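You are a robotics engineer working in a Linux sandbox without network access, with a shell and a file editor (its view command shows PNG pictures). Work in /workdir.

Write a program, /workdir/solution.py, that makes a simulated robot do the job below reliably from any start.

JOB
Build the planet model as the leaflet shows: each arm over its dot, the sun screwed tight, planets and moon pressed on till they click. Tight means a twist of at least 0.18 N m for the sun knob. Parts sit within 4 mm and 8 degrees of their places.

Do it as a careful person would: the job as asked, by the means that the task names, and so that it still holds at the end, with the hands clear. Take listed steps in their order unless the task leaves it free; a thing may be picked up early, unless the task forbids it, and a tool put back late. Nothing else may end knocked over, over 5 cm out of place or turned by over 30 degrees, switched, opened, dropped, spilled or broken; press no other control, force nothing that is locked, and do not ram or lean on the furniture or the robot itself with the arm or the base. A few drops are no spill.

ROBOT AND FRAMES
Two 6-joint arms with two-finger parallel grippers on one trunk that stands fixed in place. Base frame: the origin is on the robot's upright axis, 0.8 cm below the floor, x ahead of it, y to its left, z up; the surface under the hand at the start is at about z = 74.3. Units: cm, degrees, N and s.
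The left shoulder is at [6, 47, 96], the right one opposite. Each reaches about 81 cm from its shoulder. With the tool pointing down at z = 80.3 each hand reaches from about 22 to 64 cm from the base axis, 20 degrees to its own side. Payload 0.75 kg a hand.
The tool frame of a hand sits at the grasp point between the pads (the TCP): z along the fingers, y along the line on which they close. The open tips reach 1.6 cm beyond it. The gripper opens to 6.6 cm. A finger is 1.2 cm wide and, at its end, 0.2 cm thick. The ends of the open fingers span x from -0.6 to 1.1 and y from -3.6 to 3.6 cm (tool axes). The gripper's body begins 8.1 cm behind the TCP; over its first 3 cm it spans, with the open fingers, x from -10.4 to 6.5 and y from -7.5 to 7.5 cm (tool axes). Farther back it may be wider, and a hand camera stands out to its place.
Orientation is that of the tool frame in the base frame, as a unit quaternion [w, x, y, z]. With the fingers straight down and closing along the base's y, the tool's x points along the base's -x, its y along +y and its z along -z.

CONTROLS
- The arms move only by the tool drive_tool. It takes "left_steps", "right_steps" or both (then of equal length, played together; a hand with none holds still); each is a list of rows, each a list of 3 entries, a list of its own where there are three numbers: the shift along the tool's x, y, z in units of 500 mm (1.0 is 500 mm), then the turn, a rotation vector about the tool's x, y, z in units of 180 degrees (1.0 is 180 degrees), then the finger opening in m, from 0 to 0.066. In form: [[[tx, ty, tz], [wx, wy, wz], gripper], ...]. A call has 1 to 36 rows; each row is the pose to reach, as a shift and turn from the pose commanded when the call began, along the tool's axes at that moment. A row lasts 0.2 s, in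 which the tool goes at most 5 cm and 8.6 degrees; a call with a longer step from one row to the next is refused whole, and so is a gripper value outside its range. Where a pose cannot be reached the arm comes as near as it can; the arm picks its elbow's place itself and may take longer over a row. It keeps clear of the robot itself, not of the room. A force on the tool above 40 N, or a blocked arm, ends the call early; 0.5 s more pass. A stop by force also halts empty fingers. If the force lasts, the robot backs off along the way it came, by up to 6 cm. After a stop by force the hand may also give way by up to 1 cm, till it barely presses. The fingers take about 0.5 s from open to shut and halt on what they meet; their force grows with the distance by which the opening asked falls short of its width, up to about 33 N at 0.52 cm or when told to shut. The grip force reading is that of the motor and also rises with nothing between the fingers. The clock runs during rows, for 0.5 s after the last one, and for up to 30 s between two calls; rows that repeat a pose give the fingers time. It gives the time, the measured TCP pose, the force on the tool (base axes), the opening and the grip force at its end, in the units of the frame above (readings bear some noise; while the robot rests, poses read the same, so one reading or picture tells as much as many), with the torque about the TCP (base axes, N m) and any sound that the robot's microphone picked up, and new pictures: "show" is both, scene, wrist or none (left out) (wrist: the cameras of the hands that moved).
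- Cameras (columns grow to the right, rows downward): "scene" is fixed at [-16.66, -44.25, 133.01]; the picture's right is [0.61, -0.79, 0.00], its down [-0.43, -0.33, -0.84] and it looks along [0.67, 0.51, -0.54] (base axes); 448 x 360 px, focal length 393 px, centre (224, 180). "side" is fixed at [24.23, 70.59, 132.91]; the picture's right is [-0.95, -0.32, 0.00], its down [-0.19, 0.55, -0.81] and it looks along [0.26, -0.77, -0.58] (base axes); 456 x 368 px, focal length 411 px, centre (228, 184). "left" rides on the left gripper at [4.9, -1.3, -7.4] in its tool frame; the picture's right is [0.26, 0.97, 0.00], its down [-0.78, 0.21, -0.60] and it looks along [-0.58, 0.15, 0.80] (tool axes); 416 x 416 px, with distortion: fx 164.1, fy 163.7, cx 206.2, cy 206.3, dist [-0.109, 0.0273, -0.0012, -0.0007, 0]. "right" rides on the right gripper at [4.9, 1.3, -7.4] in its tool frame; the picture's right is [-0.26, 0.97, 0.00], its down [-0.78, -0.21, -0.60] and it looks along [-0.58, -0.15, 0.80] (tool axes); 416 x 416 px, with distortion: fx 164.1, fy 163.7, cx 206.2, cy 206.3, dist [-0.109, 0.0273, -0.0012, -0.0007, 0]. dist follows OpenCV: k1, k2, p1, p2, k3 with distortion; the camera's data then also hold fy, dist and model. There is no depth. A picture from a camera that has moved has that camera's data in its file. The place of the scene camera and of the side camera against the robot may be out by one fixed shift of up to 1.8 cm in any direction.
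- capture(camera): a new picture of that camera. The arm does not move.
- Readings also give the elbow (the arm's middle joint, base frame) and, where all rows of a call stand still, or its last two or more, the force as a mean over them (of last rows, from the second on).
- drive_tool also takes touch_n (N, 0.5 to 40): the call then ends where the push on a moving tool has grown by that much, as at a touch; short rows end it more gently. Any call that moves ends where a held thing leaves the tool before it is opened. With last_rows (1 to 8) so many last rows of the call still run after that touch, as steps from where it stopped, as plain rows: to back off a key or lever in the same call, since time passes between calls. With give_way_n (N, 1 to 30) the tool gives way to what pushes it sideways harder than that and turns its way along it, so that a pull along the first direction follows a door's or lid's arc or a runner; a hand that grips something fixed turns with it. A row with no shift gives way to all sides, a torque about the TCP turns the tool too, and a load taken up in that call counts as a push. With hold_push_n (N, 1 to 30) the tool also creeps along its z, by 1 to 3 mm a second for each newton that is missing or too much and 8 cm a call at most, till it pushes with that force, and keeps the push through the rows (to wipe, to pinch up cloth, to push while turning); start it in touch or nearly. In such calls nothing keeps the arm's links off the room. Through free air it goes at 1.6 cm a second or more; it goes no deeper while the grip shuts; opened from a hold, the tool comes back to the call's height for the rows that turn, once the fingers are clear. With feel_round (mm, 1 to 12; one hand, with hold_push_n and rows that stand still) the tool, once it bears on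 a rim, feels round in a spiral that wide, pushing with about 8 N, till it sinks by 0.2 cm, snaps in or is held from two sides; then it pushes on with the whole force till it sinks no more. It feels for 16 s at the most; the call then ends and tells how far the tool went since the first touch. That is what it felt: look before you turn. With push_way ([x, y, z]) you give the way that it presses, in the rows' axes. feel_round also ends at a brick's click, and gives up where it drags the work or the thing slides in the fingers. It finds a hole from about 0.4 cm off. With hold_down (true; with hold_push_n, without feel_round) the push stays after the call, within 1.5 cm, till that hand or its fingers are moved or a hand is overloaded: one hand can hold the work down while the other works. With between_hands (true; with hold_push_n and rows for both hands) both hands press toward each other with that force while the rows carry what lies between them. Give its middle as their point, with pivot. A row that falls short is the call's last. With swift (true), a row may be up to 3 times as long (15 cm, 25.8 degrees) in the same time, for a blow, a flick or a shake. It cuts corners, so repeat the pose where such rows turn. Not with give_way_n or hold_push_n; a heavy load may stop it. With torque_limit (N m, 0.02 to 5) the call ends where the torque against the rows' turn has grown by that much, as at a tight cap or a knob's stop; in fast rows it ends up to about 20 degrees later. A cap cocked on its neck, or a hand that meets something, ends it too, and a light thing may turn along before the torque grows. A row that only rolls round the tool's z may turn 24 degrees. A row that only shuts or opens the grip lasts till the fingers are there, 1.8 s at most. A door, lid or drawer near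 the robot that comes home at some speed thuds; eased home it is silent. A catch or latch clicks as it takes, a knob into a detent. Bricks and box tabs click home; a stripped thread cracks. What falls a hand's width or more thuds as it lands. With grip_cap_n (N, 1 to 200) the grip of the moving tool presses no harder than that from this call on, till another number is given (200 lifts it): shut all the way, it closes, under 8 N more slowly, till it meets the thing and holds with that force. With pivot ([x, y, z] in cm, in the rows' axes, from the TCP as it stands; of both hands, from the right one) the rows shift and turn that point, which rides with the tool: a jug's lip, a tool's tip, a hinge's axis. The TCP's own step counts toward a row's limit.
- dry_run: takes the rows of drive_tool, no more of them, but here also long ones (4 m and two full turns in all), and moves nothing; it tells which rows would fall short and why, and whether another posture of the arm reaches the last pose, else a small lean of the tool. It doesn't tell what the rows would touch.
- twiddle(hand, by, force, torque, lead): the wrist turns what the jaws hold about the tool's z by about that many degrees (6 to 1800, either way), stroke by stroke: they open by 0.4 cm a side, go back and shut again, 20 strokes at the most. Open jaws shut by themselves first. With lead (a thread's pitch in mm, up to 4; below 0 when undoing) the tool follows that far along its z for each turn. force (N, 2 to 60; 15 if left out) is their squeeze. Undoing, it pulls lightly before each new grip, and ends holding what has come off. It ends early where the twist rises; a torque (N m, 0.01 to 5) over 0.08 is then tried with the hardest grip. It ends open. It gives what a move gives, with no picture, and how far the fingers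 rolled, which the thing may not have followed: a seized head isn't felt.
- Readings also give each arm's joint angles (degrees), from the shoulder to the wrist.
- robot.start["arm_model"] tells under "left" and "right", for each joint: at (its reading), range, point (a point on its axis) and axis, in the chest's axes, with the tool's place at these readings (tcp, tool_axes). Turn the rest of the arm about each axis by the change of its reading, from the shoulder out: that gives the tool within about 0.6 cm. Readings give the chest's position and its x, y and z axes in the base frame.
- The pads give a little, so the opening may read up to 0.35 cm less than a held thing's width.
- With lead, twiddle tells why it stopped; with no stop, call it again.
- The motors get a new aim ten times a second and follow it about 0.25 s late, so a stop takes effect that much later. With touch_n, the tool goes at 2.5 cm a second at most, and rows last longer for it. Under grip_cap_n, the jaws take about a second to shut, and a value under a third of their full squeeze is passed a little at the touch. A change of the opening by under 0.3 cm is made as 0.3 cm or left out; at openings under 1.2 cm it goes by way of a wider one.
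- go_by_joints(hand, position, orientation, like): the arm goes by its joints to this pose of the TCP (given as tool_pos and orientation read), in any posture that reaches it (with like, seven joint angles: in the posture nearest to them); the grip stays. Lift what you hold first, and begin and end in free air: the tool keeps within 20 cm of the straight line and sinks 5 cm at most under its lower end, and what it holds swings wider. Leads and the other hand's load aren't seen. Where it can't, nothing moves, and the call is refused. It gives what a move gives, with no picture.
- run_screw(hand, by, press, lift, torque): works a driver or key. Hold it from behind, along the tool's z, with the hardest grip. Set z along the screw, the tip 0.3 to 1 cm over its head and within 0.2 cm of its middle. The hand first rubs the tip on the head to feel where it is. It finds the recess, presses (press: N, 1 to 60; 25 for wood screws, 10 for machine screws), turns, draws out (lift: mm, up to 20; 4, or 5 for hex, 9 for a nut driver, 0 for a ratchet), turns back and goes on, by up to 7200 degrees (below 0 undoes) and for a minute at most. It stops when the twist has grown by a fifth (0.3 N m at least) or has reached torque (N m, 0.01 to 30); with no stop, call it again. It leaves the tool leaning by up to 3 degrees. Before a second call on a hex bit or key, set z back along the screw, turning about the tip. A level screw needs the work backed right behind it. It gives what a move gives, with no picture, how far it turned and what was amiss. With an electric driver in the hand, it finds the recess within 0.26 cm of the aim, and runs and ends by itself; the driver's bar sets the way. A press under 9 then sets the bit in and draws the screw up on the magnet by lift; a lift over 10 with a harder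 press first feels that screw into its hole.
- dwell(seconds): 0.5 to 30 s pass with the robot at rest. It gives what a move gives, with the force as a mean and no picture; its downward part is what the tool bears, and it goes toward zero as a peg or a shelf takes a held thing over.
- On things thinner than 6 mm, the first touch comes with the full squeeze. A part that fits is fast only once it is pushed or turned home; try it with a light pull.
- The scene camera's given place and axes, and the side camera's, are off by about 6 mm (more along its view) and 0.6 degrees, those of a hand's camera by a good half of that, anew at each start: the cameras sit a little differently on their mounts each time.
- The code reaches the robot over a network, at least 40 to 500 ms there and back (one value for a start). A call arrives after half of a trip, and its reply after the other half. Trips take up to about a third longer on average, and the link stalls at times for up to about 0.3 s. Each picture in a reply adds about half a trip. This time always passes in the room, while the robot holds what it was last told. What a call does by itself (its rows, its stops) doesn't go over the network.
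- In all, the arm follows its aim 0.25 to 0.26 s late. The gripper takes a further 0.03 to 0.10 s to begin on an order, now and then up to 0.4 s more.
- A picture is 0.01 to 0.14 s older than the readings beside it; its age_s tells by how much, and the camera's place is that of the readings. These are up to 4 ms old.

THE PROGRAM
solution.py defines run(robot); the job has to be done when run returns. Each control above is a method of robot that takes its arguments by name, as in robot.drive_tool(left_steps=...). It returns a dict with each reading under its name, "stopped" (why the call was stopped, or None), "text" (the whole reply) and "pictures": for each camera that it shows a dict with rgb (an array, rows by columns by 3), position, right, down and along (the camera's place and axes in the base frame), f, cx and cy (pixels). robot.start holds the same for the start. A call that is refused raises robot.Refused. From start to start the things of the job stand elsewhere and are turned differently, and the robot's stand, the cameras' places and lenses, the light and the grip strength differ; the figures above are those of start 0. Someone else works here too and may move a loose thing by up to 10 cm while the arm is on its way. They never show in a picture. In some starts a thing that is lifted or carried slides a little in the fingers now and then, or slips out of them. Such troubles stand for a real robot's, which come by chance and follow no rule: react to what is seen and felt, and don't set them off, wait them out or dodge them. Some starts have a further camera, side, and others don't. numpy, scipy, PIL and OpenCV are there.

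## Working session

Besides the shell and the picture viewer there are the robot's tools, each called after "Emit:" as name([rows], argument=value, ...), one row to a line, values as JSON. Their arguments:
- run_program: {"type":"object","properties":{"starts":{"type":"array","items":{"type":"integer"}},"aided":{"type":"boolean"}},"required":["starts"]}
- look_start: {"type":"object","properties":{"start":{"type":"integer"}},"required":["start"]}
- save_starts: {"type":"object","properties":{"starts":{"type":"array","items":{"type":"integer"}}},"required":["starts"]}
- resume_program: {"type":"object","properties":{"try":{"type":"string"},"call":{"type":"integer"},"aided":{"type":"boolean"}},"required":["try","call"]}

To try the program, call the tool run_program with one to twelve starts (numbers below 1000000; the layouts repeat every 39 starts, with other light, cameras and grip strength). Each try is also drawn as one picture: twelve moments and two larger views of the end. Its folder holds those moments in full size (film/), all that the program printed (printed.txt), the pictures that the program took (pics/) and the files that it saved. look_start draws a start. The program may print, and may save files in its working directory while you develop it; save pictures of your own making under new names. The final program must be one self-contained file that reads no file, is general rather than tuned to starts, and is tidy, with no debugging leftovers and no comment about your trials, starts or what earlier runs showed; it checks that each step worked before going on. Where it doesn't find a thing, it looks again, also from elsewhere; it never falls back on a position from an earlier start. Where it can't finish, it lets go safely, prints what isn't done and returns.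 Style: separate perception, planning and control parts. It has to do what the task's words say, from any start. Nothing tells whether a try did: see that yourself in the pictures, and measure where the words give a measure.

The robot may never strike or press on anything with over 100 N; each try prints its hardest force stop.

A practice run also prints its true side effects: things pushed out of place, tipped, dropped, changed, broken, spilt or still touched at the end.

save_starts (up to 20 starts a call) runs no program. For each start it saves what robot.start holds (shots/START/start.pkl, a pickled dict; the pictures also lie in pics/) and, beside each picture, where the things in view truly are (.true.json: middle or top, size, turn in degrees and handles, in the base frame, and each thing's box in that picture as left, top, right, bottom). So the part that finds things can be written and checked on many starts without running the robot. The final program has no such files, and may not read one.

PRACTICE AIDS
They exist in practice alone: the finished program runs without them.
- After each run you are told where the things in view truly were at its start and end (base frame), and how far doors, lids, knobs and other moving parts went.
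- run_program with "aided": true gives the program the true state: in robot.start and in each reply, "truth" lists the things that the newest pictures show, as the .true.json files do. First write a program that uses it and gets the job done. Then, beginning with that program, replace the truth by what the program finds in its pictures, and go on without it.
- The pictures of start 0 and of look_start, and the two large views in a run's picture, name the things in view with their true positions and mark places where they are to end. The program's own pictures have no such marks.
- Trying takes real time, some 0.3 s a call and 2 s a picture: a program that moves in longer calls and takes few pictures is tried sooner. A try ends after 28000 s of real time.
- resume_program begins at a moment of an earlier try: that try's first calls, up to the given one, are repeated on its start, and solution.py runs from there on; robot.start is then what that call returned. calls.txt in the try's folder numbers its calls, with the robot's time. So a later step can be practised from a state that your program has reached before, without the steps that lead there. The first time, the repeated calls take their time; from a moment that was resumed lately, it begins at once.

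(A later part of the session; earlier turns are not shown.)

```bash
cd /workdir; cat src/f_plan.py
```

```text
# ======================================================================================
# Planning
# ======================================================================================

OPEN, PAD_MIDDLE = 6.6, 0.37
TIP_GAP = 0.25  # Fingertips that press on a ball stay this far apart, lest they nip it.
# The slants at which a toppled part may be left on its way up, each with the next step from there.
BALL_SLANTS = [(72 * Y, 72 * Y), (115 * Y, 43 * Y)]
HUB_SLANTS = [(30 * X, 30 * X), (-30 * X, -30 * X), (-45 * Y, -45 * Y), (-60 * Y, -60 * Y),
              (90 * X, 60 * X), (-90 * X, -60 * X), (-90 * Y, -45 * Y)]
EXITS = (5, 10, 16, 2)  # The heights by which a hand tries to rise clear, in this order.
DECK = np.concatenate([beads([x, -56, z], [x, 56, z], 3.5) for x, z in ((15.5, 83), (15.5, 79), (10.5, 83))]
                      + [[[6, y, 94, 10] for y in (-47, 47)]])
SWEEP = np.array([1.1, 1.1, 0.8, 0.35, 0.35, 0.22])  # How far a degree of each joint may move the gripper.
GRIPPER_BODY = np.array([[[-2.7, -7.5, -9.8], [2.7, 7.5, -8.1]],
                         [[-3.5, -4.5, -21.0], [3.5, 4.5, -9.8]],
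                         [[-11.2, -2.3, -14.0], [-6.0, 2.3, -9.5]],
                         [[-7.0, -2.3, -16.0], [-3.5, 2.3, -10.5]]])
GRIPPER_SPHERES = np.array([[0, 3.5, 0, 2], [0, -3.5, 0, 2], [0, 4.6, -4, 3], [0, -4.6, -4, 3],
                            [0, 4.5, -9, 4.2], [0, -4.5, -9, 4.2], [5.4, 0, -8.3, 3], [-8.4, 0, -12, 4.4],
                            [0, 0, -13, 6], [0, 0, -19, 6]])


def aim(heading, lean):
    """The tool's rotation with the fingers leaning toward a bearing, the camera on top."""
    return turn(Z * heading) @ turn(Y * (180 - lean)) @ turn(Z * 180)


def by_cup(hold):
    """Whether a hold (a part's pose in the tool's frame) is that of an arm taken by its cup."""
    return length(hold[:3, 3]) > 3


def aloft(part, frame):
    """Whether a part at this pose is up on the model, and not on the ground."""
    return frame[2, 3] - part.foot > DIAL_TOP + 0.6


def squared(part, hold):
    """The part's pose in the tool's frame once the pads have shut on it."""
    rotation = hold[:3, :3]
    if by_cup(hold):
        return hold
    if not part.round:
        across = bearing(rotation[1])
        if part.kind == "arm" and abs(wrap(across, 60)) < 15:
            across -= wrap(across, 60)
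        rotation = swing(rotation @ spoke(across), Y) @ rotation
    return pose(hold[:3, 3] * [1, 0, 1], rotation)


def next_probe(touches, sight):
    """The offset at which a hole is likeliest to be found, after these touches have missed it.
    Its place is least certain along the camera's line of sight."""
    spots = np.array(list(product(np.linspace(-0.3, 0.3, 21), repeat=2)))
    odds = (1 + (length(spots - 0.6 * np.outer(spots @ sight[:2], sight[:2])) / 0.16) ** 2) ** -2.5
    for touch in touches:
        odds *= 1 - 0.93 * np.exp(-(length(spots - touch) / 0.1) ** 2)
    return spots[(np.exp(-(cdist(spots, spots) / 0.08) ** 2) @ odds).argmax()]


def box_gaps(points, boxes):
    """The distances of points from boxes (least and greatest corner)."""
    return length(np.maximum(np.maximum(boxes[:, 0] - points[:, None], points[:, None] - boxes[:, 1]), 0))


@lru_cache
def gripper_shape(width):
    """Boxes that hold the gripper, and its outermost corners with the room that each needs."""
    levels = [-8.1, -5.2, -4, -3, -2, -1.2, -0.5, 0.1, 0.6, 1.0, 1.3, 1.6]
    sections = np.array([[finger_corners(z, width, side) for z in levels] for side in (-1, 1)])
    slabs = np.concatenate([sections[:, 1:], sections[:, :-1]], 2).reshape(-1, 8, 3)
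    corners = [[*corner, 0.6] for box in GRIPPER_BODY for corner in product(*box.T)]
    corners += [[*corner, 0] for corner in sections.reshape(-1, 3)]
    return np.r_[GRIPPER_BODY, np.stack([slabs.min(1), slabs.max(1)], 1)], np.array(corners)


class Scene:
    """What is known of the table."""

    def __init__(self):
        self.parts, self.dial, self.leaflet = make_parts(), make_dial(), make_leaflet()
        self.mat = np.array([[-100, -100, -MAT_THICKNESS], [100, 100, 0]])
        self.clutter = np.zeros((0, 4))

    def obstacles(self, without=None):
        things = [thing for thing in self.parts + [self.dial, self.leaflet]
                  if thing.pose is not None and thing is not without]
        pegs = [[*place, 0.25, 0.3] for place in self.mat.mean(0)[:2] + MAT_PEGS]
        return np.concatenate([thing.spheres() for thing in things] + [self.clutter, pegs])

    def headroom(self, points):
        """How far points are from the table, the mat and the dial's plate."""
        beyond = np.c_[length(points[:, :2] - self.dial.pose[:2, 3]) - DIAL_RADIUS, points[:, 2] - DIAL_TOP]
        return np.min([points[:, 2] + MAT_THICKNESS, box_gaps(points, self.mat[None])[:, 0],
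                       length(np.maximum(beyond, 0))], 0)

    def move_dial(self, frame):
        """Take note of the dial's new pose; what is fitted goes with it."""
        for part in self.parts:
            if part.fitted:
                part.pose = frame @ inverse(self.dial.pose) @ part.pose
        self.dial.pose = frame

    def arm_of(self, ball):
        return self.parts[list(ARMS).index("earth" if ball.name == "moon" else ball.name)]

    def pin_offset(self, ball):
        """Where a ball's pin is on its arm."""
        arm = self.arm_of(ball)
        return np.array([ARMS[arm.name][1][ball.name == "moon"], 0, CUP_TOP - hub_height(arm.name)])

    def seat(self, part, like=np.eye(4)):
        """The part's pose in the finished model; one that is round about its z is turned like a given pose."""
        if part.kind == "arm":
            return spun(shifted(self.dial.pose, Z * hub_height(part.name)), ARMS[part.name][0])
        if part.kind == "ball":
            bottom = apply(self.arm_of(part).pose, self.pin_offset(part))
        else:
            bottom = apply(self.dial.pose, Z * (POST_SHOULDER + COLLAR_HEIGHT * part.round))
        return pose(bottom + Z * part.foot, like[:3, :3])


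Move = namedtuple("Move", "cost hand grasp source target")
# Where room is short, plans are sought more finely, then with a leeway taken off the boxes
# round the gripper, and at last with the part in the very tips of barely opened fingers.
Effort = namedtuple("Effort", "thorough leeway depth jaw_room")
EFFORTS = [Effort(False, 0, 0, 1.2), Effort(True, 0, 0, 1.2), Effort(True, 0.2, 0.9, 1.2),
           Effort(True, 0.2, 1.25, 0.5), Effort(True, 0.5, 1.25, 0.5)]


class Planner:
    """Chooses hands, grasps and ways. A grasp is the tool's pose in the part's frame."""

    def __init__(self, scene, hands):
        self.scene, self.hands = scene, hands
        self.random, self.effort = np.random.default_rng(0), EFFORTS[0]

    def surroundings(self, hand, without=None, parked=False):
        """Spheres over all that a hand must avoid: the things, the robot's deck, and the
        other arm where it is, or else parked."""
        base = hand.calibration.base()
        other, = (other for other in self.hands if other is not hand)
        joints = other.home if parked else other.joints
        pivots = apply(base, other.linkage.chain(joints)[0])
        return np.r_[placed(base, DECK), beads(pivots[2], pivots[3], 6.0),
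                     placed(other.calibration.tool(joints), GRIPPER_SPHERES), self.scene.obstacles(without)]

    def clearance(self, hand, tool, width, spheres):
        """The gripper's least distance from the spheres; nearness to the table counts less."""
        boxes, corners = gripper_shape(round(width, 1))
        camera = apply(hand.mount, -Z)
        corners = placed(tool, np.r_[corners, [[*camera, 2.5]]])
        room = 6 * (self.scene.headroom(corners[:, :3]) - corners[:, 3]).min()
        if room < 0:
            return room
        local = apply(inverse(tool), spheres[:, :3])
        near = box_gaps(local, np.array([[boxes[:, 0].min(0), boxes[:, 1].max(0)]]))[:, 0] < spheres[:, 3] + 3
        gaps = np.minimum(box_gaps(local[near], boxes).min(1), length(local[near] - camera) - 1.5) - spheres[near, 3]
        return gaps.min(initial=min(room, 3))

    @staticmethod
    def load_clearance(load, spheres, axes=3):
        """The least gap between two sets of spheres; with two axes, as seen from above."""
        near = spheres[length(spheres[:, :3] - load[0, :3]) < spheres[:, 3] + 20]
        return (cdist(load[:, :axes], near[:, :axes]) - load[:, 3:] - near[:, 3]).min(initial=3)

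    @staticmethod
    def strain(hand, joints):
        """The cost of a posture; infinite near a joint's limit, a straight elbow or wrist."""
        if joints is None:
            return np.inf
        low, high = hand.linkage.limits.T
        margins = np.minimum(joints - np.maximum(low, [-110, -90, 20, -125, 6, -180]),
                             np.minimum(high, [110, 90, 160, 125, 180, 180]) - joints)
        return np.inf if margins.min() < 2 else np.square([3, 3, 3, 3, 5, 3] / margins).sum() + (34 / joints[2]) ** 5

    def descent_cost(self, hand, tool, widths, spheres, rise):
        """The cost of going straight down to a pose and up again, with the fingers at these widths."""
        cost, room = 0.0, 3.0
        for height in (0, rise):
            cost += self.strain(hand, hand.calibration.joints(shifted(tool, Z * height)))
            if cost == np.inf:
                return cost
        for height, width in product([0, 0.6, *np.arange(1.5, rise + 1, 1.5)], widths):
            room = min(room, self.clearance(hand, shifted(tool, Z * height), width, spheres))
            if room < 0.15:
                return np.inf
        return cost + 0.6 / room

    def station_cost(self, hand, part, frame, grasp, spheres, rise):
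        """The cost of taking a part from frame, or of leaving it there. A low camera misjudges the model."""
        widths, margin = [part.opening], 0
        blindness = {"ball": 20, "arm": 10}.get(part.kind, 0) * max(-grasp[2, 0], 0) * aloft(part, frame)
        if part.kind == "ball":
            widths, margin = widths + [part.span], [0, 0, 0.25, 0]
        elif part.kind == "arm":
            spheres = np.r_[spheres, part.spheres(frame)[length(part.body[:, :3]) > HUB_FLAT]]
        spheres = spheres + ([0, 0, 0, -self.effort.leeway] if self.effort.leeway else margin)
        return self.descent_cost(hand, frame @ grasp, widths, spheres, rise) + blindness

    @staticmethod
    def rise(part, frame):
        """How far a part has to go straight up to be free of the model or of its neighbours."""
        return max(POST_TOP + part.foot + 2 - frame[2, 3], 4) if aloft(part, frame) else 6

    @staticmethod
    def grasp_with(part, frame, rotation):
        """The grasp of a part at frame by a tool so turned, high enough to clear the ground."""
        pad = np.array([PAD_MIDDLE, 0, part.depth])
        tip_drop = ((pad - finger_corners(1.6, 0, 1)[::2]) @ rotation[2]).max()
        lift = max(tip_drop + 0.2 - part.rest_height(frame), 0)
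        return inverse(frame) @ pose(frame[:3, 3] + Z * lift - rotation @ pad, rotation)

    def rim_grasps(self, part, frame):
        """The grasps from all round a toppled hub or collar; they stop short of a rod."""
        for heading, lean in product(range(0, 360, 30), range(-180, 180, 4 if self.effort.thorough else 8)):
            rotation, short = frame[:3, :3] @ aim(heading, lean), part.kind == "arm" and heading % 180 == 90
            if rotation[2, 2] < -0.5:
                for back in (1.15,) if short else (0, 0.5):
                    yield back + 1.5 * (heading % 60 == 0), pose(rotation=aim(heading, lean)) @ pose(
                        [-PAD_MIDDLE, 0, -part.depth - back])

    @staticmethod
    def cup_grasps(part, frame):
        """The grasps of an arm by the cup under its pin; they serve to fetch it out of a corner."""
        cup = pose([ARMS[part.name][1][0], 0, CUP_TOP - 0.3 - hub_height(part.name)])
        for heading, lean in product(range(0, 360, 30), range(-66, 67, 11)):
            if frame[2, :3] @ aim(heading, lean)[:, 2] < -0.5:
                yield lean < 0, cup @ pose(rotation=aim(heading, lean)) @ pose([-PAD_MIDDLE, 0, -part.depth])

    def grasps(self, part, frame):
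        """The grasps of a part, with their costs. Best is a lean that has the camera above
        the part, and a hub taken by its flats."""
        leans = range(-54, 55, 3) if self.effort.thorough else (-45, -35, -25, -12, 0, 12, 22, 30, 35, 40)
        if tilt(frame) > TOPPLED and not part.round:
            yield from self.rim_grasps(part, frame)
            return
        if part.round and tilt(frame) > LEVEL:
            headings = bearing(frame[:3, 2]) + np.arange(0, 360, 15 if self.effort.thorough else 30)
        else:
            frame, headings = pose(), (-150, -60, -30, 0, 30, 60, 150, 180) if part.kind == "arm" else (0,)
        for heading, lean in product(headings, leans):
            cost = 3 * np.tanh(((lean - 32) / 25) ** 2) + 1.5 * (part.kind == "arm" and heading % 60 == 0)
            yield cost, self.grasp_with(part, frame, aim(heading, lean))

    def variants(self, part, frame, grasp):
        """The poses that are the same as this one for a part that is round about its z,
        and that have the jaws about level and the fingers pointing down."""
        if part.kind == "arm":
            return [frame]
        frames = [spun(frame, angle) for angle in range(0, 360, 5 if self.effort.thorough else 15)]
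        return [frame for frame in frames if abs(frame[2] @ grasp[:, 1]) < 0.2 and frame[2] @ grasp[:, 2] < -0.5]

    def stations(self, hand, part, frames, grasp, spheres):
        costs = [self.station_cost(hand, part, frame, grasp, spheres, self.rise(part, frame)) for frame in frames]
        return [(cost, frame, hand.calibration.joints(frame @ grasp))
                for cost, frame in zip(costs, frames) if cost < np.inf]

    def holds(self, part, frame, grasps=None):
        """For each hand and grasp that can get at the part there: cost, hand, grasp, stations."""
        result = []
        for hand in self.hands:
            spheres = self.surroundings(hand, part, parked=True)
            for cost, grasp in (grasps or self.grasps)(part, frame):
                frames = [frame] if part.round and tilt(frame) > LEVEL else self.variants(part, frame, grasp)
                stations = self.stations(hand, part, frames, grasp, spheres)
                result += [(cost, hand, grasp, stations)] * bool(stations)
        return result

    @staticmethod
    def present_hold(hand):
        return 0, hand, inverse(hand.hold), [(0, hand.load.pose, hand.joints)]

    def link(self, part, holds, frame):
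        """The cheapest move from one of the holds to frame, or None."""
        moves, spheres = [], {hand: self.surroundings(hand, part, parked=True) for hand in self.hands}
        for cost, hand, grasp, stations in holds:
            ends = self.stations(hand, part, self.variants(part, frame, grasp), grasp, spheres[hand])
            moves += [Move(cost + a + b + np.square((p - q) / 250).sum(), hand, grasp, source, target)
                      for (a, source, p), (b, target, q) in product(stations, ends)]
        return min(moves, key=lambda move: move.cost, default=None)

    def free_places(self, part, slant, count):
        """Poses at which a part, tilted by the rotation slant, can be set down on the mat or the dial."""
        spheres, (low, high), centre = self.scene.obstacles(part), self.scene.mat, self.scene.dial.pose[:3, 3]
        for place in self.random.normal(centre - 5 * X, [11, 16, 0], (count, 3)):
            on_dial = length(place - centre) < DIAL_RADIUS
            level = pose(place, turn(Z * self.random.uniform(0, 360)))
            frame = level @ pose(rotation=turn(slant))
            frame = shifted(frame, Z * (part.rest_height(frame) + on_dial * DIAL_TOP))
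            load = np.r_[part.spheres(frame), part.spheres(level)]
            if on_dial:
                borne = length(load[:, :2] - centre[:2]).max() < DIAL_RADIUS - 1.5 and not slant.any()
            else:
                margin = 5 if part.round and tilt(part.pose) > LEVEL else 2
                borne = ((load[:, :2] > low[:2] + margin) & (load[:, :2] < high[:2] - margin)).all()
            if borne and self.load_clearance(load, spheres[spheres[:, 2] > 2 * on_dial - 1], 2) > 1:
                yield frame

    def tip_up(self, part, slant, place):
        """The move that takes so much slant off a toppled part where it lies, or None."""
        frame = place @ pose(rotation=turn(-slant))
        frame = shifted(frame, Z * (part.rest_height(frame) - part.rest_height(place)))
        return self.link(part, self.holds(part, place), frame)

    def rolling_risk(self, place):
        """The cost of leaving a ball where it could roll off the dial or the mat."""
        margin = np.abs(self.scene.mat[:, :2] - place[:2, 3]).min()
        return 40 / (4 if length(place[:2, 3] - self.scene.dial.pose[:2, 3]) < DIAL_RADIUS else margin) ** 2

    def relays(self, part, holds, slant, onward):
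        """A few moves to free places, each with its cost and that of the move onward from there."""
        options = []
        for count, place in enumerate(self.free_places(part, slant, 2500)):
            first = self.link(part, holds, place)
            second = first and onward(place)
            if second:
                options.append((first.cost + second.cost + part.round * self.rolling_risk(place), first))
            if count * len(options) > (30 if slant.any() else 250) or count > (60 if slant.any() else 400):
                break
        return options

    def ways(self, part):
        """The moves with which a part may go on, each with its cost and whether it ends at the seat.

        A part that is tilted is first stood up, a toppled one by as many turns as it takes.
        One that is still held after a setback may have shifted, and is better gripped anew.
        """
        held = [self.present_hold(hand) for hand in self.hands if hand.load is part]
        seat, holds = self.scene.seat(part), held or self.holds(part, part.pose)
        tilted = tilt(part.pose) > LEVEL
        direct = None if tilted or any(by_cup(hold[2]) for hold in held) else self.link(part, holds, seat)
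        options = [(direct.cost + (100 if held else -6), direct)] if direct else []
        if not holds and part.kind == "arm" and self.effort.leeway:
            holds = self.holds(part, part.pose, self.cup_grasps)
        endings = self.holds(part, seat) if holds and not (options and options[0][0] < 1) else []
        if endings:
            options += self.relays(part, holds, 0 * Z, partial(self.link, part, endings))
            if tilted or self.effort.thorough:
                options = options or self.relays(part, holds, 0 * Z, partial(self.link, part, holds))
            for slant, step in (BALL_SLANTS if part.round else HUB_SLANTS) if tilted else ():
                options = options or self.relays(part, holds, slant, partial(self.tip_up, part, step))
        return [(cost, move, move is direct) for cost, move in options]

    def next_move(self, part):
        """The move that brings a part to its seat, or else on its way there, and which of the two it is."""
        for self.effort in EFFORTS:
            part.depth, part.opening = max(part.best_depth, self.effort.depth), part.span + self.effort.jaw_room
            options = self.ways(part)
            if options:
                return min(options, key=lambda option: option[0])[1:]
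        raise Blocked(f"there is no way to bring the {part} to its seat")

    def way_down(self, hand):
        """A move that puts a hand's load down anywhere."""
        for slant, _ in [(0 * Z, None)] + (BALL_SLANTS if hand.load.round else HUB_SLANTS):
            for place in self.free_places(hand.load, slant, 1000):
                if move := self.link(hand.load, [self.present_hold(hand)], place):
                    return move
        raise Blocked(f"there is no place to put the {hand.load}")

    def sweep(self, knob):
        """The hand, the grasp and the bearings of the best clockwise stroke round the knob."""
        strokes = []
        for hand, lean in product(self.hands, (-55, -45, -32, -15, 0, 30, 50)):
            spheres, grasp = self.surroundings(hand, knob, parked=True), self.grasp_with(knob, pose(), aim(0, lean))
            angles, worth, roll = [], 0, None
            for angle in range(360, -360, -7):
                frame = pose(knob.pose[:3, 3], turn(Z * angle))
                cost = self.station_cost(hand, knob, frame, grasp, spheres, 0)
                last, roll = roll, hand.calibration.joints(frame @ grasp)[5] if cost < 4 else None
                if last is None or roll is None or abs(roll - last) > 20:
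                    angles, worth = [], 0
                if roll is not None:
                    angles, worth = angles + [angle], worth + 2 - cost
                if len(angles) > 5:
                    strokes.append((worth, hand, grasp, angles))
                if worth < 0:
                    angles, worth = [], 0
        if not strokes:
            raise Blocked(f"no hand can turn the {knob}")
        return max(strokes, key=lambda stroke: stroke[0])[1:]

    def touch(self, ball):
        """The best hand and pose to press on the top of a ball with the fingertips."""
        offers, top = [], ball.pose[:3, 3] + ball.radius * Z
        for hand in self.hands:
            spheres = self.surroundings(hand, ball, parked=True)
            for heading, lean in product(range(0, 360, 15), (-56, -48, -40, -25, 0, 25, 40, 48, 56)):
                rotation, tip = aim(heading, lean), [PAD_MIDDLE - 0.57 * np.sign(lean), 0, FINGER[-1, 0]]
                tool = pose(top - rotation @ tip, rotation)
                cost = (self.descent_cost(hand, tool, [TIP_GAP], spheres, 4)
                        + self.descent_cost(hand, shifted(tool, 3 * Z), [ball.opening], spheres, 0)
                        + (lean / 25) ** 2 + self.random.uniform(0, 0.3))
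                offers.append((cost + length(difference(tool, hand.tool)) / 200, hand, tool))
        cost, hand, tool = min(offers, key=lambda offer: offer[0])
        if cost == np.inf:
            raise Blocked(f"no hand can press on the {ball}")
        return hand, tool

    def viewpoint(self, hand, point, elevations, distances, shun=()):
        """The joints of a free posture from which the hand's camera sees a point, as near as
        may be, and not along the directions to shun; None if there is none."""
        spheres, offers = self.surroundings(hand), []
        screens = spheres[length(spheres[:, :3] - point) > 2.5]
        for heading, elevation, distance, glance in product(range(0, 360, 20), elevations, distances, (-8, 12, 36, 56)):
            rotation = aim(heading, glance + elevation - 90)
            sight = rotation @ unit(turn(-Y * glance)[:, 2] + 0.1 * hand.sign * Y)
            tool = pose(point - distance * sight - rotation @ hand.mount[:3, 3], rotation)
            joints = hand.calibration.joints(tool)
            cost = self.strain(hand, joints) + distance / 4 + sum(5 * max(sight @ way, 0) ** 2 for way in shun)
            if cost < np.inf and self.scene.headroom(tool[None, :3, 3])[0] > 3:
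                offers.append((cost + np.abs(joints - hand.joints).sum() / 200, tool, joints, sight))
        for _, tool, joints, sight in sorted(offers, key=lambda offer: offer[0]):
            if (self.clearance(hand, tool, OPEN, spheres) > 1.5
                    and self.load_clearance(np.array(beads(point - 2 * sight, point - 14 * sight, 0.5)), screens) > 0):
                return joints
        return None

    def peeks(self, hand, tool, point):
        """Two poses near tool from which the camera sees a point past the fingers and their load."""
        spheres, offers = self.surroundings(hand, hand.load), []
        for shift in sorted(product(range(-10, 11), range(-10, 11), (0, 6)), key=length):
            if length(shift) > 5.7 and len(offers) > 15:
                break
            near = shifted(tool, shift)
            eye = apply(near, hand.mount[:3, 3])
            sight = np.array(beads(point + 2 * unit(eye - point), eye, 0.6))
            if (self.strain(hand, hand.calibration.joints(near)) < np.inf
                    and box_gaps(apply(inverse(near), sight[:, :3]), gripper_shape(round(hand.width, 1))[0]).min() > 0.6
                    and self.load_clearance(sight, np.r_[spheres, hand.load.spheres(near @ hand.hold)]) > 0
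                    and self.clearance(hand, near, hand.width, spheres) > 0.8):
                offers.append((length(shift), unit(eye - point), near))
        pairs = [(min(length(p - q), 0.35) - 0.03 * (a + b), [first, second])
                 for (a, p, first), (b, q, second) in product(offers, offers)]
        return max(pairs, key=lambda pair: pair[0], default=(0, [tool]))[1]

    def room(self, hand, joints, width, spheres):
        """The least distance of the gripper and its load from all else."""
        tool = hand.calibration.tool(joints)
        gap = min(self.scene.headroom(tool[None, :3, 3])[0] - 2, self.clearance(hand, tool, width, spheres))
        if hand.load is None:
            return gap
        load = hand.load.spheres(tool @ hand.hold)
        return min(gap, self.load_clearance(load, spheres), (self.scene.headroom(load[:, :3]) - load[:, 3]).min())

    def sprout(self, hand, paths, attempt):
        """One of the paths with a further step: at first straight up, later at random or homeward."""
        upward = attempt < len(EXITS)
        path = paths[0 if upward else self.random.integers(len(paths))]
        if upward or attempt % 2:
            shift = Z * EXITS[attempt] if upward else self.random.normal(3 * Z, 3)
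            return path + [hand.calibration.joints(shifted(hand.calibration.tool(path[-1]), shift))]
        step = self.random.normal(hand.home, [15, 8, 8, 10, 15, 0]) - path[-1]
        return path + [path[-1] + step * [self.random.uniform(), 1, 1, 1, 1, 0] * self.random.uniform(0.2, 1)]

    def route(self, hand, goal, opening=None):
        """Two stretches of joint waypoints that take a hand, with what it holds, to goal through
        free air. Between them the fingers have room to change to a new opening."""
        room = partial(self.room, hand, spheres=self.surroundings(hand, hand.load))
        widths = np.linspace(hand.width, opening or hand.width, 3)

        def free(start, end, width, least):
            return all(room(joints, width) >= least
                       for joints in np.linspace(start, end, int(np.abs(end - start) @ SWEEP / 1.5) + 2))

        def grow(paths, width):
            *path, start, end = self.sprout(hand, paths, attempt)
            if (self.strain(hand, end) < np.inf and abs(end[5] - start[5]) < 90
                    and free(start, end, width, min(margin, room(paths[0][0], width) - 0.1))):
                paths.append(path + [start, end])

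        outward, inward, tried = [[hand.joints]], [[goal]], set()
        margin = np.clip(0.8 * min(room(hand.joints, widths[0]), room(goal, widths[2])), 0.1, 1.8)
        for attempt in range(200 * (room(goal, widths[2]) > -0.1)):
            pairs = sorted(set(product(range(len(outward)), range(len(inward)))) - tried,
                           key=lambda pair: np.abs(np.diff(outward[pair[0]] + inward[pair[1]][::-1], axis=0)).sum())
            for pair in pairs[:9]:
                first, last = outward[pair[0]], inward[pair[1]]
                if (all(room(first[-1], width) >= margin for width in widths)
                        and free(last[-1], first[-1], widths[2], margin)):
                    return first[1:], last[::-1]
                tried.add(pair)
            grow(outward, widths[0])
            grow(inward, widths[2])
            margin *= 0.993
        raise Setback(f"no free way for the {hand.side} hand")
```

```bash
cd /workdir; cat src/i_build.py
```

```text
# ======================================================================================
# Control: building
# ======================================================================================

class Builder(Surveyor):
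    """Carries out the leaflet's steps, one part after the other."""

    @staticmethod
    def follow_part(part, views, spread):
        """Bring a part's pose up to date from new pictures."""
        frame = track(part, part.pose, views, spread)
        if frame is None:
            part.lose()
            raise Setback(f"the {part} is not where it was")
        D('  fit', views[-1].index, views[-1].located, difference(frame, part.pose)) #D
        part.pose = frame

    def pick(self, part, move):
        """Go down to a part, watching it all the way, grip it and lift it."""
        hand, views, rise = move.hand, [], self.planner.rise(part, move.source)
        part.pose = move.source
        self.reach(hand, shifted(part.pose @ move.grasp, Z * rise), part.opening)
        for height in (rise, 3.5, 1.2):
            hand.settle(shifted(part.pose @ move.grasp, Z * height), 0.2)
            views.append(self.look(hand))
            self.follow_part(part, views, spread_of(0.3, 0.03, 1.0 if part.kind == "arm" else 0.01, 3))
        hand.settle(part.pose @ move.grasp, 0.06)
        D('  at', difference(hand.tool, part.pose @ move.grasp), hand.force) #D
        hand.set_opening(0)
        D('  closed', hand.width, difference(hand.tool, part.pose @ move.grasp)) #D
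        jostled = length(difference(hand.tool, part.pose @ move.grasp)[:2]) > 0.4
        hand.load, hand.hold, hand.clicked = part, squared(part, inverse(hand.tool) @ part.pose), False
        hand.glide(shifted(hand.tool, Z * rise))
        self.check_hold(hand)
        if jostled:
            raise Setback(f"a finger met something beside the {part}")

    def check_hold(self, hand):
        """See how the part lies in the fingers now, for it may have slid."""
        part, view = hand.load, self.look(hand)
        if not hand.gripping:
            raise Setback(f"the {part} is not in the fingers")
        tool = view.pose @ inverse(hand.mount)
        part.pose = track_load(part, tool @ hand.hold, view)
        D('  hold', view.index, view.located, difference(part.pose, tool @ hand.hold), hand.width, TR(part)) #D
        hand.hold = inverse(tool) @ part.pose

    @staticmethod
    def release(hand, rise):
        """Open the fingers and take the hand straight up."""
        part = hand.load
        part.pose = hand.tool @ hand.hold
        hand.move_fingers(part.opening)
        D('  opened', difference(hand.tool @ hand.hold, part.pose)[:3]) #D
        hand.load = None
        hand.glide(shifted(hand.tool, Z * rise))

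    def set_down(self, part, move):
        """Put the held part down, so that it can be taken in another way."""
        hand = move.hand
        self.reach(hand, shifted(move.target, 6 * Z) @ inverse(hand.hold))
        for height in (5, 0.6):
            hand.settle(shifted(move.target, Z * height) @ inverse(hand.hold), 0.2)
            self.check_hold(hand)
        hand.glide(shifted(move.target, -0.25 * Z) @ inverse(hand.hold), 0.3, learn=0)
        hand.let_up()
        self.release(hand, 6)
        part.pose[2, 3] = move.target[2, 3]
        self.look(hand) #D
        D('  put', TR(part)) #D

    def slide_down(self, hand, tool_at, bottom):
        """Lower the held part over the post. Where it catches, it is eased up, shifted a
        little and pushed a little harder."""
        height, catches, caught = POST_TOP + 0.3, [], False
        while height > bottom:
            aside = 1.6 * np.r_[next_probe(catches, hand.sight), 0]
            if height > POST_SHOULDER or caught:
                self.check_hold(hand)
                hand.settle(shifted(tool_at(height), aside), tries=6 if height > POST_TOP else 2)
            height = max(height - 1.4, bottom)
            hand.glide(shifted(tool_at(height), aside), 0.4, learn=0, push=-1.8 * len(catches) * caught * Z)
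            D('  down %.1f' % (height - bottom), len(catches), difference(hand.tool @ hand.hold, tool_at(height) @ hand.hold), hand.force) #D
            lag = hand.tool[2, 3] - tool_at(height)[2, 3]
            if caught := lag > 0.7:
                height, catches = height + lag + 0.5, catches + [aside[:2] / 1.6]
            if len(catches) > 8:
                raise Setback(f"the {hand.load} does not go down the post")

    def thread(self, part, move):
        """Leave the held arm or collar on the post."""
        hand, dial, seat, bottom = move.hand, self.scene.dial, move.target, move.target[2, 3] - part.foot

        def tool_at(height):
            return pose(np.r_[dial.pose[:2, 3], height + part.foot], seat[:3, :3]) @ inverse(hand.hold)

        self.reach(hand, tool_at(POST_TOP + 2))
        self.check_hold(hand)
        seat = self.scene.seat(part, seat)  # If the dial turns from here on, it only yields to the hub.
        hand.settle(tool_at(POST_TOP + 0.4))
        self.slide_down(hand, tool_at, bottom)
        hand.glide(tool_at(bottom), 0.4, learn=0, push=-7 * Z)
        D('  home', difference(hand.tool @ hand.hold, self.scene.seat(part, move.target)), hand.force) #D
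        if length(difference(hand.tool, tool_at(bottom))[:2]) > 0.7:
            raise Setback(f"the {part} is beside the post")
        hand.let_up()
        self.release(hand, POST_TOP + 2 - bottom)
        part.pose, part.fitted = self.scene.seat(part, seat), True
        self.follow_part(part, [self.look(hand)], spread_of(0.1, 0.1, 1, 2))
        self.check_seat(part)
        D('  end', TR(part), TR(dial), dial.pose[:2, 3]) #D

    def check_seat(self, part):
        """Accept an arm or the collar that is seen on the post if it is well down and over its dot."""
        seat = self.scene.seat(part)
        miss = difference(part.pose, seat)
        aligned = part.kind == "collar" or abs(miss[5]) < 8
        part.fitted = part.fast = aligned and length(miss[:2]) < 0.4 and miss[2] < 0.6
        if part.fast:
            part.pose = seat

    def engage(self, hand, rest):
        """Feel for the pin with light touches, till the held part sinks over it to the pose rest()."""
        def tool_at(offset):
            return shifted(rest(), offset) @ inverse(hand.hold)

        def miss():
            return difference(hand.tool @ hand.hold, rest())[:3]

        hand.settle(tool_at(1.1 * Z), 0.15)
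        touches = []
        for _ in range(6):
            self.check_hold(hand)
            above = hand.dipped(hand.posture(tool_at(np.r_[next_probe(touches, hand.sight), 0.55])), -0.35)
            hand.settle(hand.calibration.tool(above), 0.07, 8)
            _a = miss() #D
            hand.dip(miss()[2])
            _b = miss() #D
            hand.bear_down(3)
            touches.append(miss()[:2])
            _c = miss() #D
            if -0.4 < miss()[2] < 0.35:
                hand.glide(tool_at(np.r_[touches[-1] / 2, -0.05]), learn=0, push=-4 * Z)
            D('  peck', len(touches), _a, _b, _c, miss()) #D
            sunk = hand.clicked or (length(miss()[:2]) < 0.33 and -0.35 < miss()[2] < 0.24)
            if sunk and (hand.let_up() or hand.clicked):
                return
            hand.dip(miss()[2] - 1.1)
        raise Setback(f"the {hand.load} does not go over its pin")

    def start_screw(self, knob, move):
        """Set the held knob on the tip of the post."""
        hand, seat = move.hand, partial(self.scene.seat, knob, move.target)
        self.reach(hand, shifted(seat(), 3.5 * Z) @ inverse(hand.hold))
        self.engage(hand, lambda: shifted(seat(), Z * THREAD_LENGTH))
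        self.release(hand, 4)
        knob.fitted = True

    def tighten(self, knob):
        """Turn the knob clockwise, stroke by stroke, until the twist stops the hand.

        It counts as tight only when a fresh, slow stroke is stopped at once.
        """
        dial, seat = self.scene.dial, self.scene.seat(knob)[:3, 3]
        knob.depth = 0.2
        hand, grasp, angles = self.planner.sweep(knob)

        def knob_at(angle):
            return pose(np.r_[dial.pose[:2, 3], knob.pose[2, 3]], turn(Z * angle))

        def circle_round(bearings, grip, **manner):
            hand.follow([hand.posture(knob_at(angle) @ grip) for angle in bearings], **manner)

        middle = len(angles) // 2
        self.reach(hand, shifted(knob_at(angles[middle]) @ grasp, 4 * Z), knob.opening)
        self.look(hand)
        hand.settle(knob_at(angles[middle]) @ grasp, 0.2)
        circle_round(angles[middle::-1], grasp)
        for turned in range(0, 10 * 360, angles[0] - angles[-1]):
            self.look(hand)
            hand.settle(knob_at(angles[0]) @ grasp, 0.12, 3)
            hand.set_opening(0)
            if hand.width < knob.radius:
                knob.lose()
                raise Setback(f"the {knob} is not on the post")
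            grip = inverse(knob_at(angles[0])) @ hand.tool
            slow = np.linspace(angles[0], angles[4], 10)[1:]
            push = np.r_[np.clip(4 * (seat - dial.pose[:3, 3])[:2], -3, 3), -2.5]
            for bearings in [angles[1:]] if turned else [slow, angles[5:]]:
                try:
                    circle_round(bearings, grip, learn=0, push=push, torque_limit=0.22)
                except Setback as stop:
                    D('  turned', turned, bearings is slow, hand.reply[hand.side + '_torque'], TR(knob), TR(dial)) #D
                    knob.fast = bearings is slow and "torque" in str(stop)
                    hand.set_opening(knob.opening)
                    return self.recover()
            knob.pose[2, 3] = max(knob.pose[2, 3] - SCREW_PITCH * (angles[0] - angles[-1]) / 360, seat[2])
            hand.set_opening(knob.opening)
            circle_round(angles[-2::-1], grasp)
        raise Setback(f"the {knob} does not get tight")

    def set_on_pin(self, ball, move):
        """Find the held ball's pin and leave the ball on it."""
        hand, scene, views = move.hand, self.scene, []
        seat = scene.seat(ball, move.target)
        above = shifted(seat, 4.5 * Z) @ inverse(hand.hold)
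        for tool in self.planner.peeks(hand, above, seat[:3, 3] - Z * ball.foot):
            self.reach(hand, tool)
            views.append(self.look(hand))
        pin = find_pin(scene.arm_of(ball).pose, scene.pin_offset(ball), views)
        if pin is None:
            raise Setback(f"the pin for the {ball} is not to be seen")
        seat[:3, 3] = pin[:3, 3] + Z * ball.foot
        hand.glide(above)
        self.engage(hand, lambda: shifted(seat, Z * CLICK_TRAVEL))
        self.release(hand, 4)
        ball.pose, ball.fitted, ball.fast = seat, True, hand.clicked

    def press(self, ball):
        """Press straight down on the ball with the fingertips, harder each time, till it clicks."""
        hand, tool = self.planner.touch(ball)
        touch, hand.clicked = inverse(ball.pose) @ tool, False
        self.reach(hand, shifted(tool, 3 * Z), ball.opening)
        self.follow_part(ball, [self.look(hand)], spread_of(0.1, 0.03, 0.01, 0.01))
        hand.set_opening(TIP_GAP)
        try:
            for force in (13, 17, 21, 25):
                hand.settle(shifted(ball.pose @ touch, 0.7 * Z), 0.1)
                hand.dip(difference(hand.tool, ball.pose @ touch)[2] - 0.1)
                for share in (0.2, 1):
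                    hand.bear_down(share * force)
                    D('  push %.0f' % (share * force), difference(hand.tool, ball.pose @ touch), hand.force, hand.width) #D
                    if length(difference(hand.tool, ball.pose @ touch)[:3]) > 0.8 and not hand.clicked:
                        ball.lose()
                        raise Setback(f"the fingertips do not meet the {ball}")
                hand.dip(-0.8)
                if hand.clicked:
                    return hand.glide(shifted(hand.tool, 3.5 * Z))
            raise Setback(f"the {ball} does not click")
        finally:
            ball.fast = hand.clicked

    def lift_clear(self, hand):
        """Take a hand straight up, little by little; it lets go of what does not come along."""
        start = hand.tool
        for _ in range(20):
            level, load = hand.tool[2, 3], hand.load
            higher = hand.calibration.joints(shifted(start, Z * (level + 1.5 - start[2, 3])))
            if level > POST_TOP + 6 or self.planner.strain(hand, higher) == np.inf:
                return
            hand.follow([higher], learn=0)
            stuck = hand.tool[2, 3] < level + 0.5 and hand.force[2] < -9
            if stuck and load is None:
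                hand.set_opening(min(hand.width + 0.4, OPEN))
            elif stuck:
                self.release(hand, 0)
                load.lose()
        raise Setback(f"the {hand.side} hand does not come free")

    def recover(self):
        """After a setback, take note of what was dropped and bring the hands clear."""
        if not all(hand.in_step for hand in self.hands):
            for hand in self.hands:  # A stop sets the commanded poses of both arms to the measured ones.
                hand.command, hand.in_step = hand.joints, False
        for hand in self.hands:
            if hand.load is not None and not hand.gripping:
                hand.load.pose = hand.tool @ hand.hold
                hand.load.lose()
                hand.load = None
            self.lift_clear(hand)
            if not hand.in_step:
                hand.jump(hand.idle_command(hand.joints))

    def advance(self, part, troubled):
        """Take the next step that a part needs."""
        loose = part.pose is not None and not part.fitted and all(hand.load is None for hand in self.hands)
        if loose and (troubled or part.kind != "arm" or tilt(part.pose) > LEVEL):
            self.inspect(part)
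        if part.pose is None:
            self.search(part)
        if part.pose is None:
            raise Blocked(f"the {part} is nowhere to be seen")
        if part.fitted:
            return {"knob": self.tighten, "ball": self.press}.get(part.kind, self.check_seat)(part)
        move, final = self.planner.next_move(part)
        D(part, move.hand.side, 'lean %.0f yb %.0f cost %.1f' % (np.degrees(np.arcsin(move.grasp[2, 0])), bearing(move.grasp[:, 1]), move.cost), EFFORTS.index(self.planner.effort), final, move.hand.reply['clock']) #D
        if move.hand.load is None:
            self.pick(part, move)
        steps = {"arm": self.thread, "collar": self.thread, "knob": self.start_screw, "ball": self.set_on_pin}
        return (steps[part.kind] if final else self.set_down)(part, move)

    def fit(self, part):
        """Bring a part to its seat and make it fast, trying again after setbacks."""
        troubled, patience = False, 10
        for _ in range(24):
            try:
                if troubled:
                    self.recover()
                if part.fast or patience <= 0:
                    return
                self.advance(part, troubled)
                troubled = False
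            except Setback as setback:
                print(f"Setback: {setback}")
                SAVE(self, f'{part.name}{part.kind}{_}') #D
                troubled, patience = True, patience - (3 if isinstance(setback, Blocked) else 1)

    def build(self):
        """Fit the parts in their order. Only a ball can be left out without barring the rest."""
        self.survey()
        for part in self.scene.parts:
            SAVE(self, part.name + part.kind) #D
            self.fit(part)
            if not part.fast:
                if part.kind != "ball":
                    return
                self.stand_clear()

    def stand_clear(self):
        """Put down what is still held and park both hands."""
        self.recover()
        for hand in self.hands:
            if hand.load is not None:
                self.set_down(hand.load, self.planner.way_down(hand))
        for hand in self.hands:
            self.make_room(hand)


def run(robot):
    builder = Builder(robot)
    for stage in (builder.build, builder.stand_clear):
        try:
            stage()
        except Setback as setback:
            print(f"Stopped: {setback}")
    undone = [str(part) for part in builder.scene.parts if not part.fast]
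    print("Not done: " + ", ".join(undone) if undone else "The planet model is built.")
```

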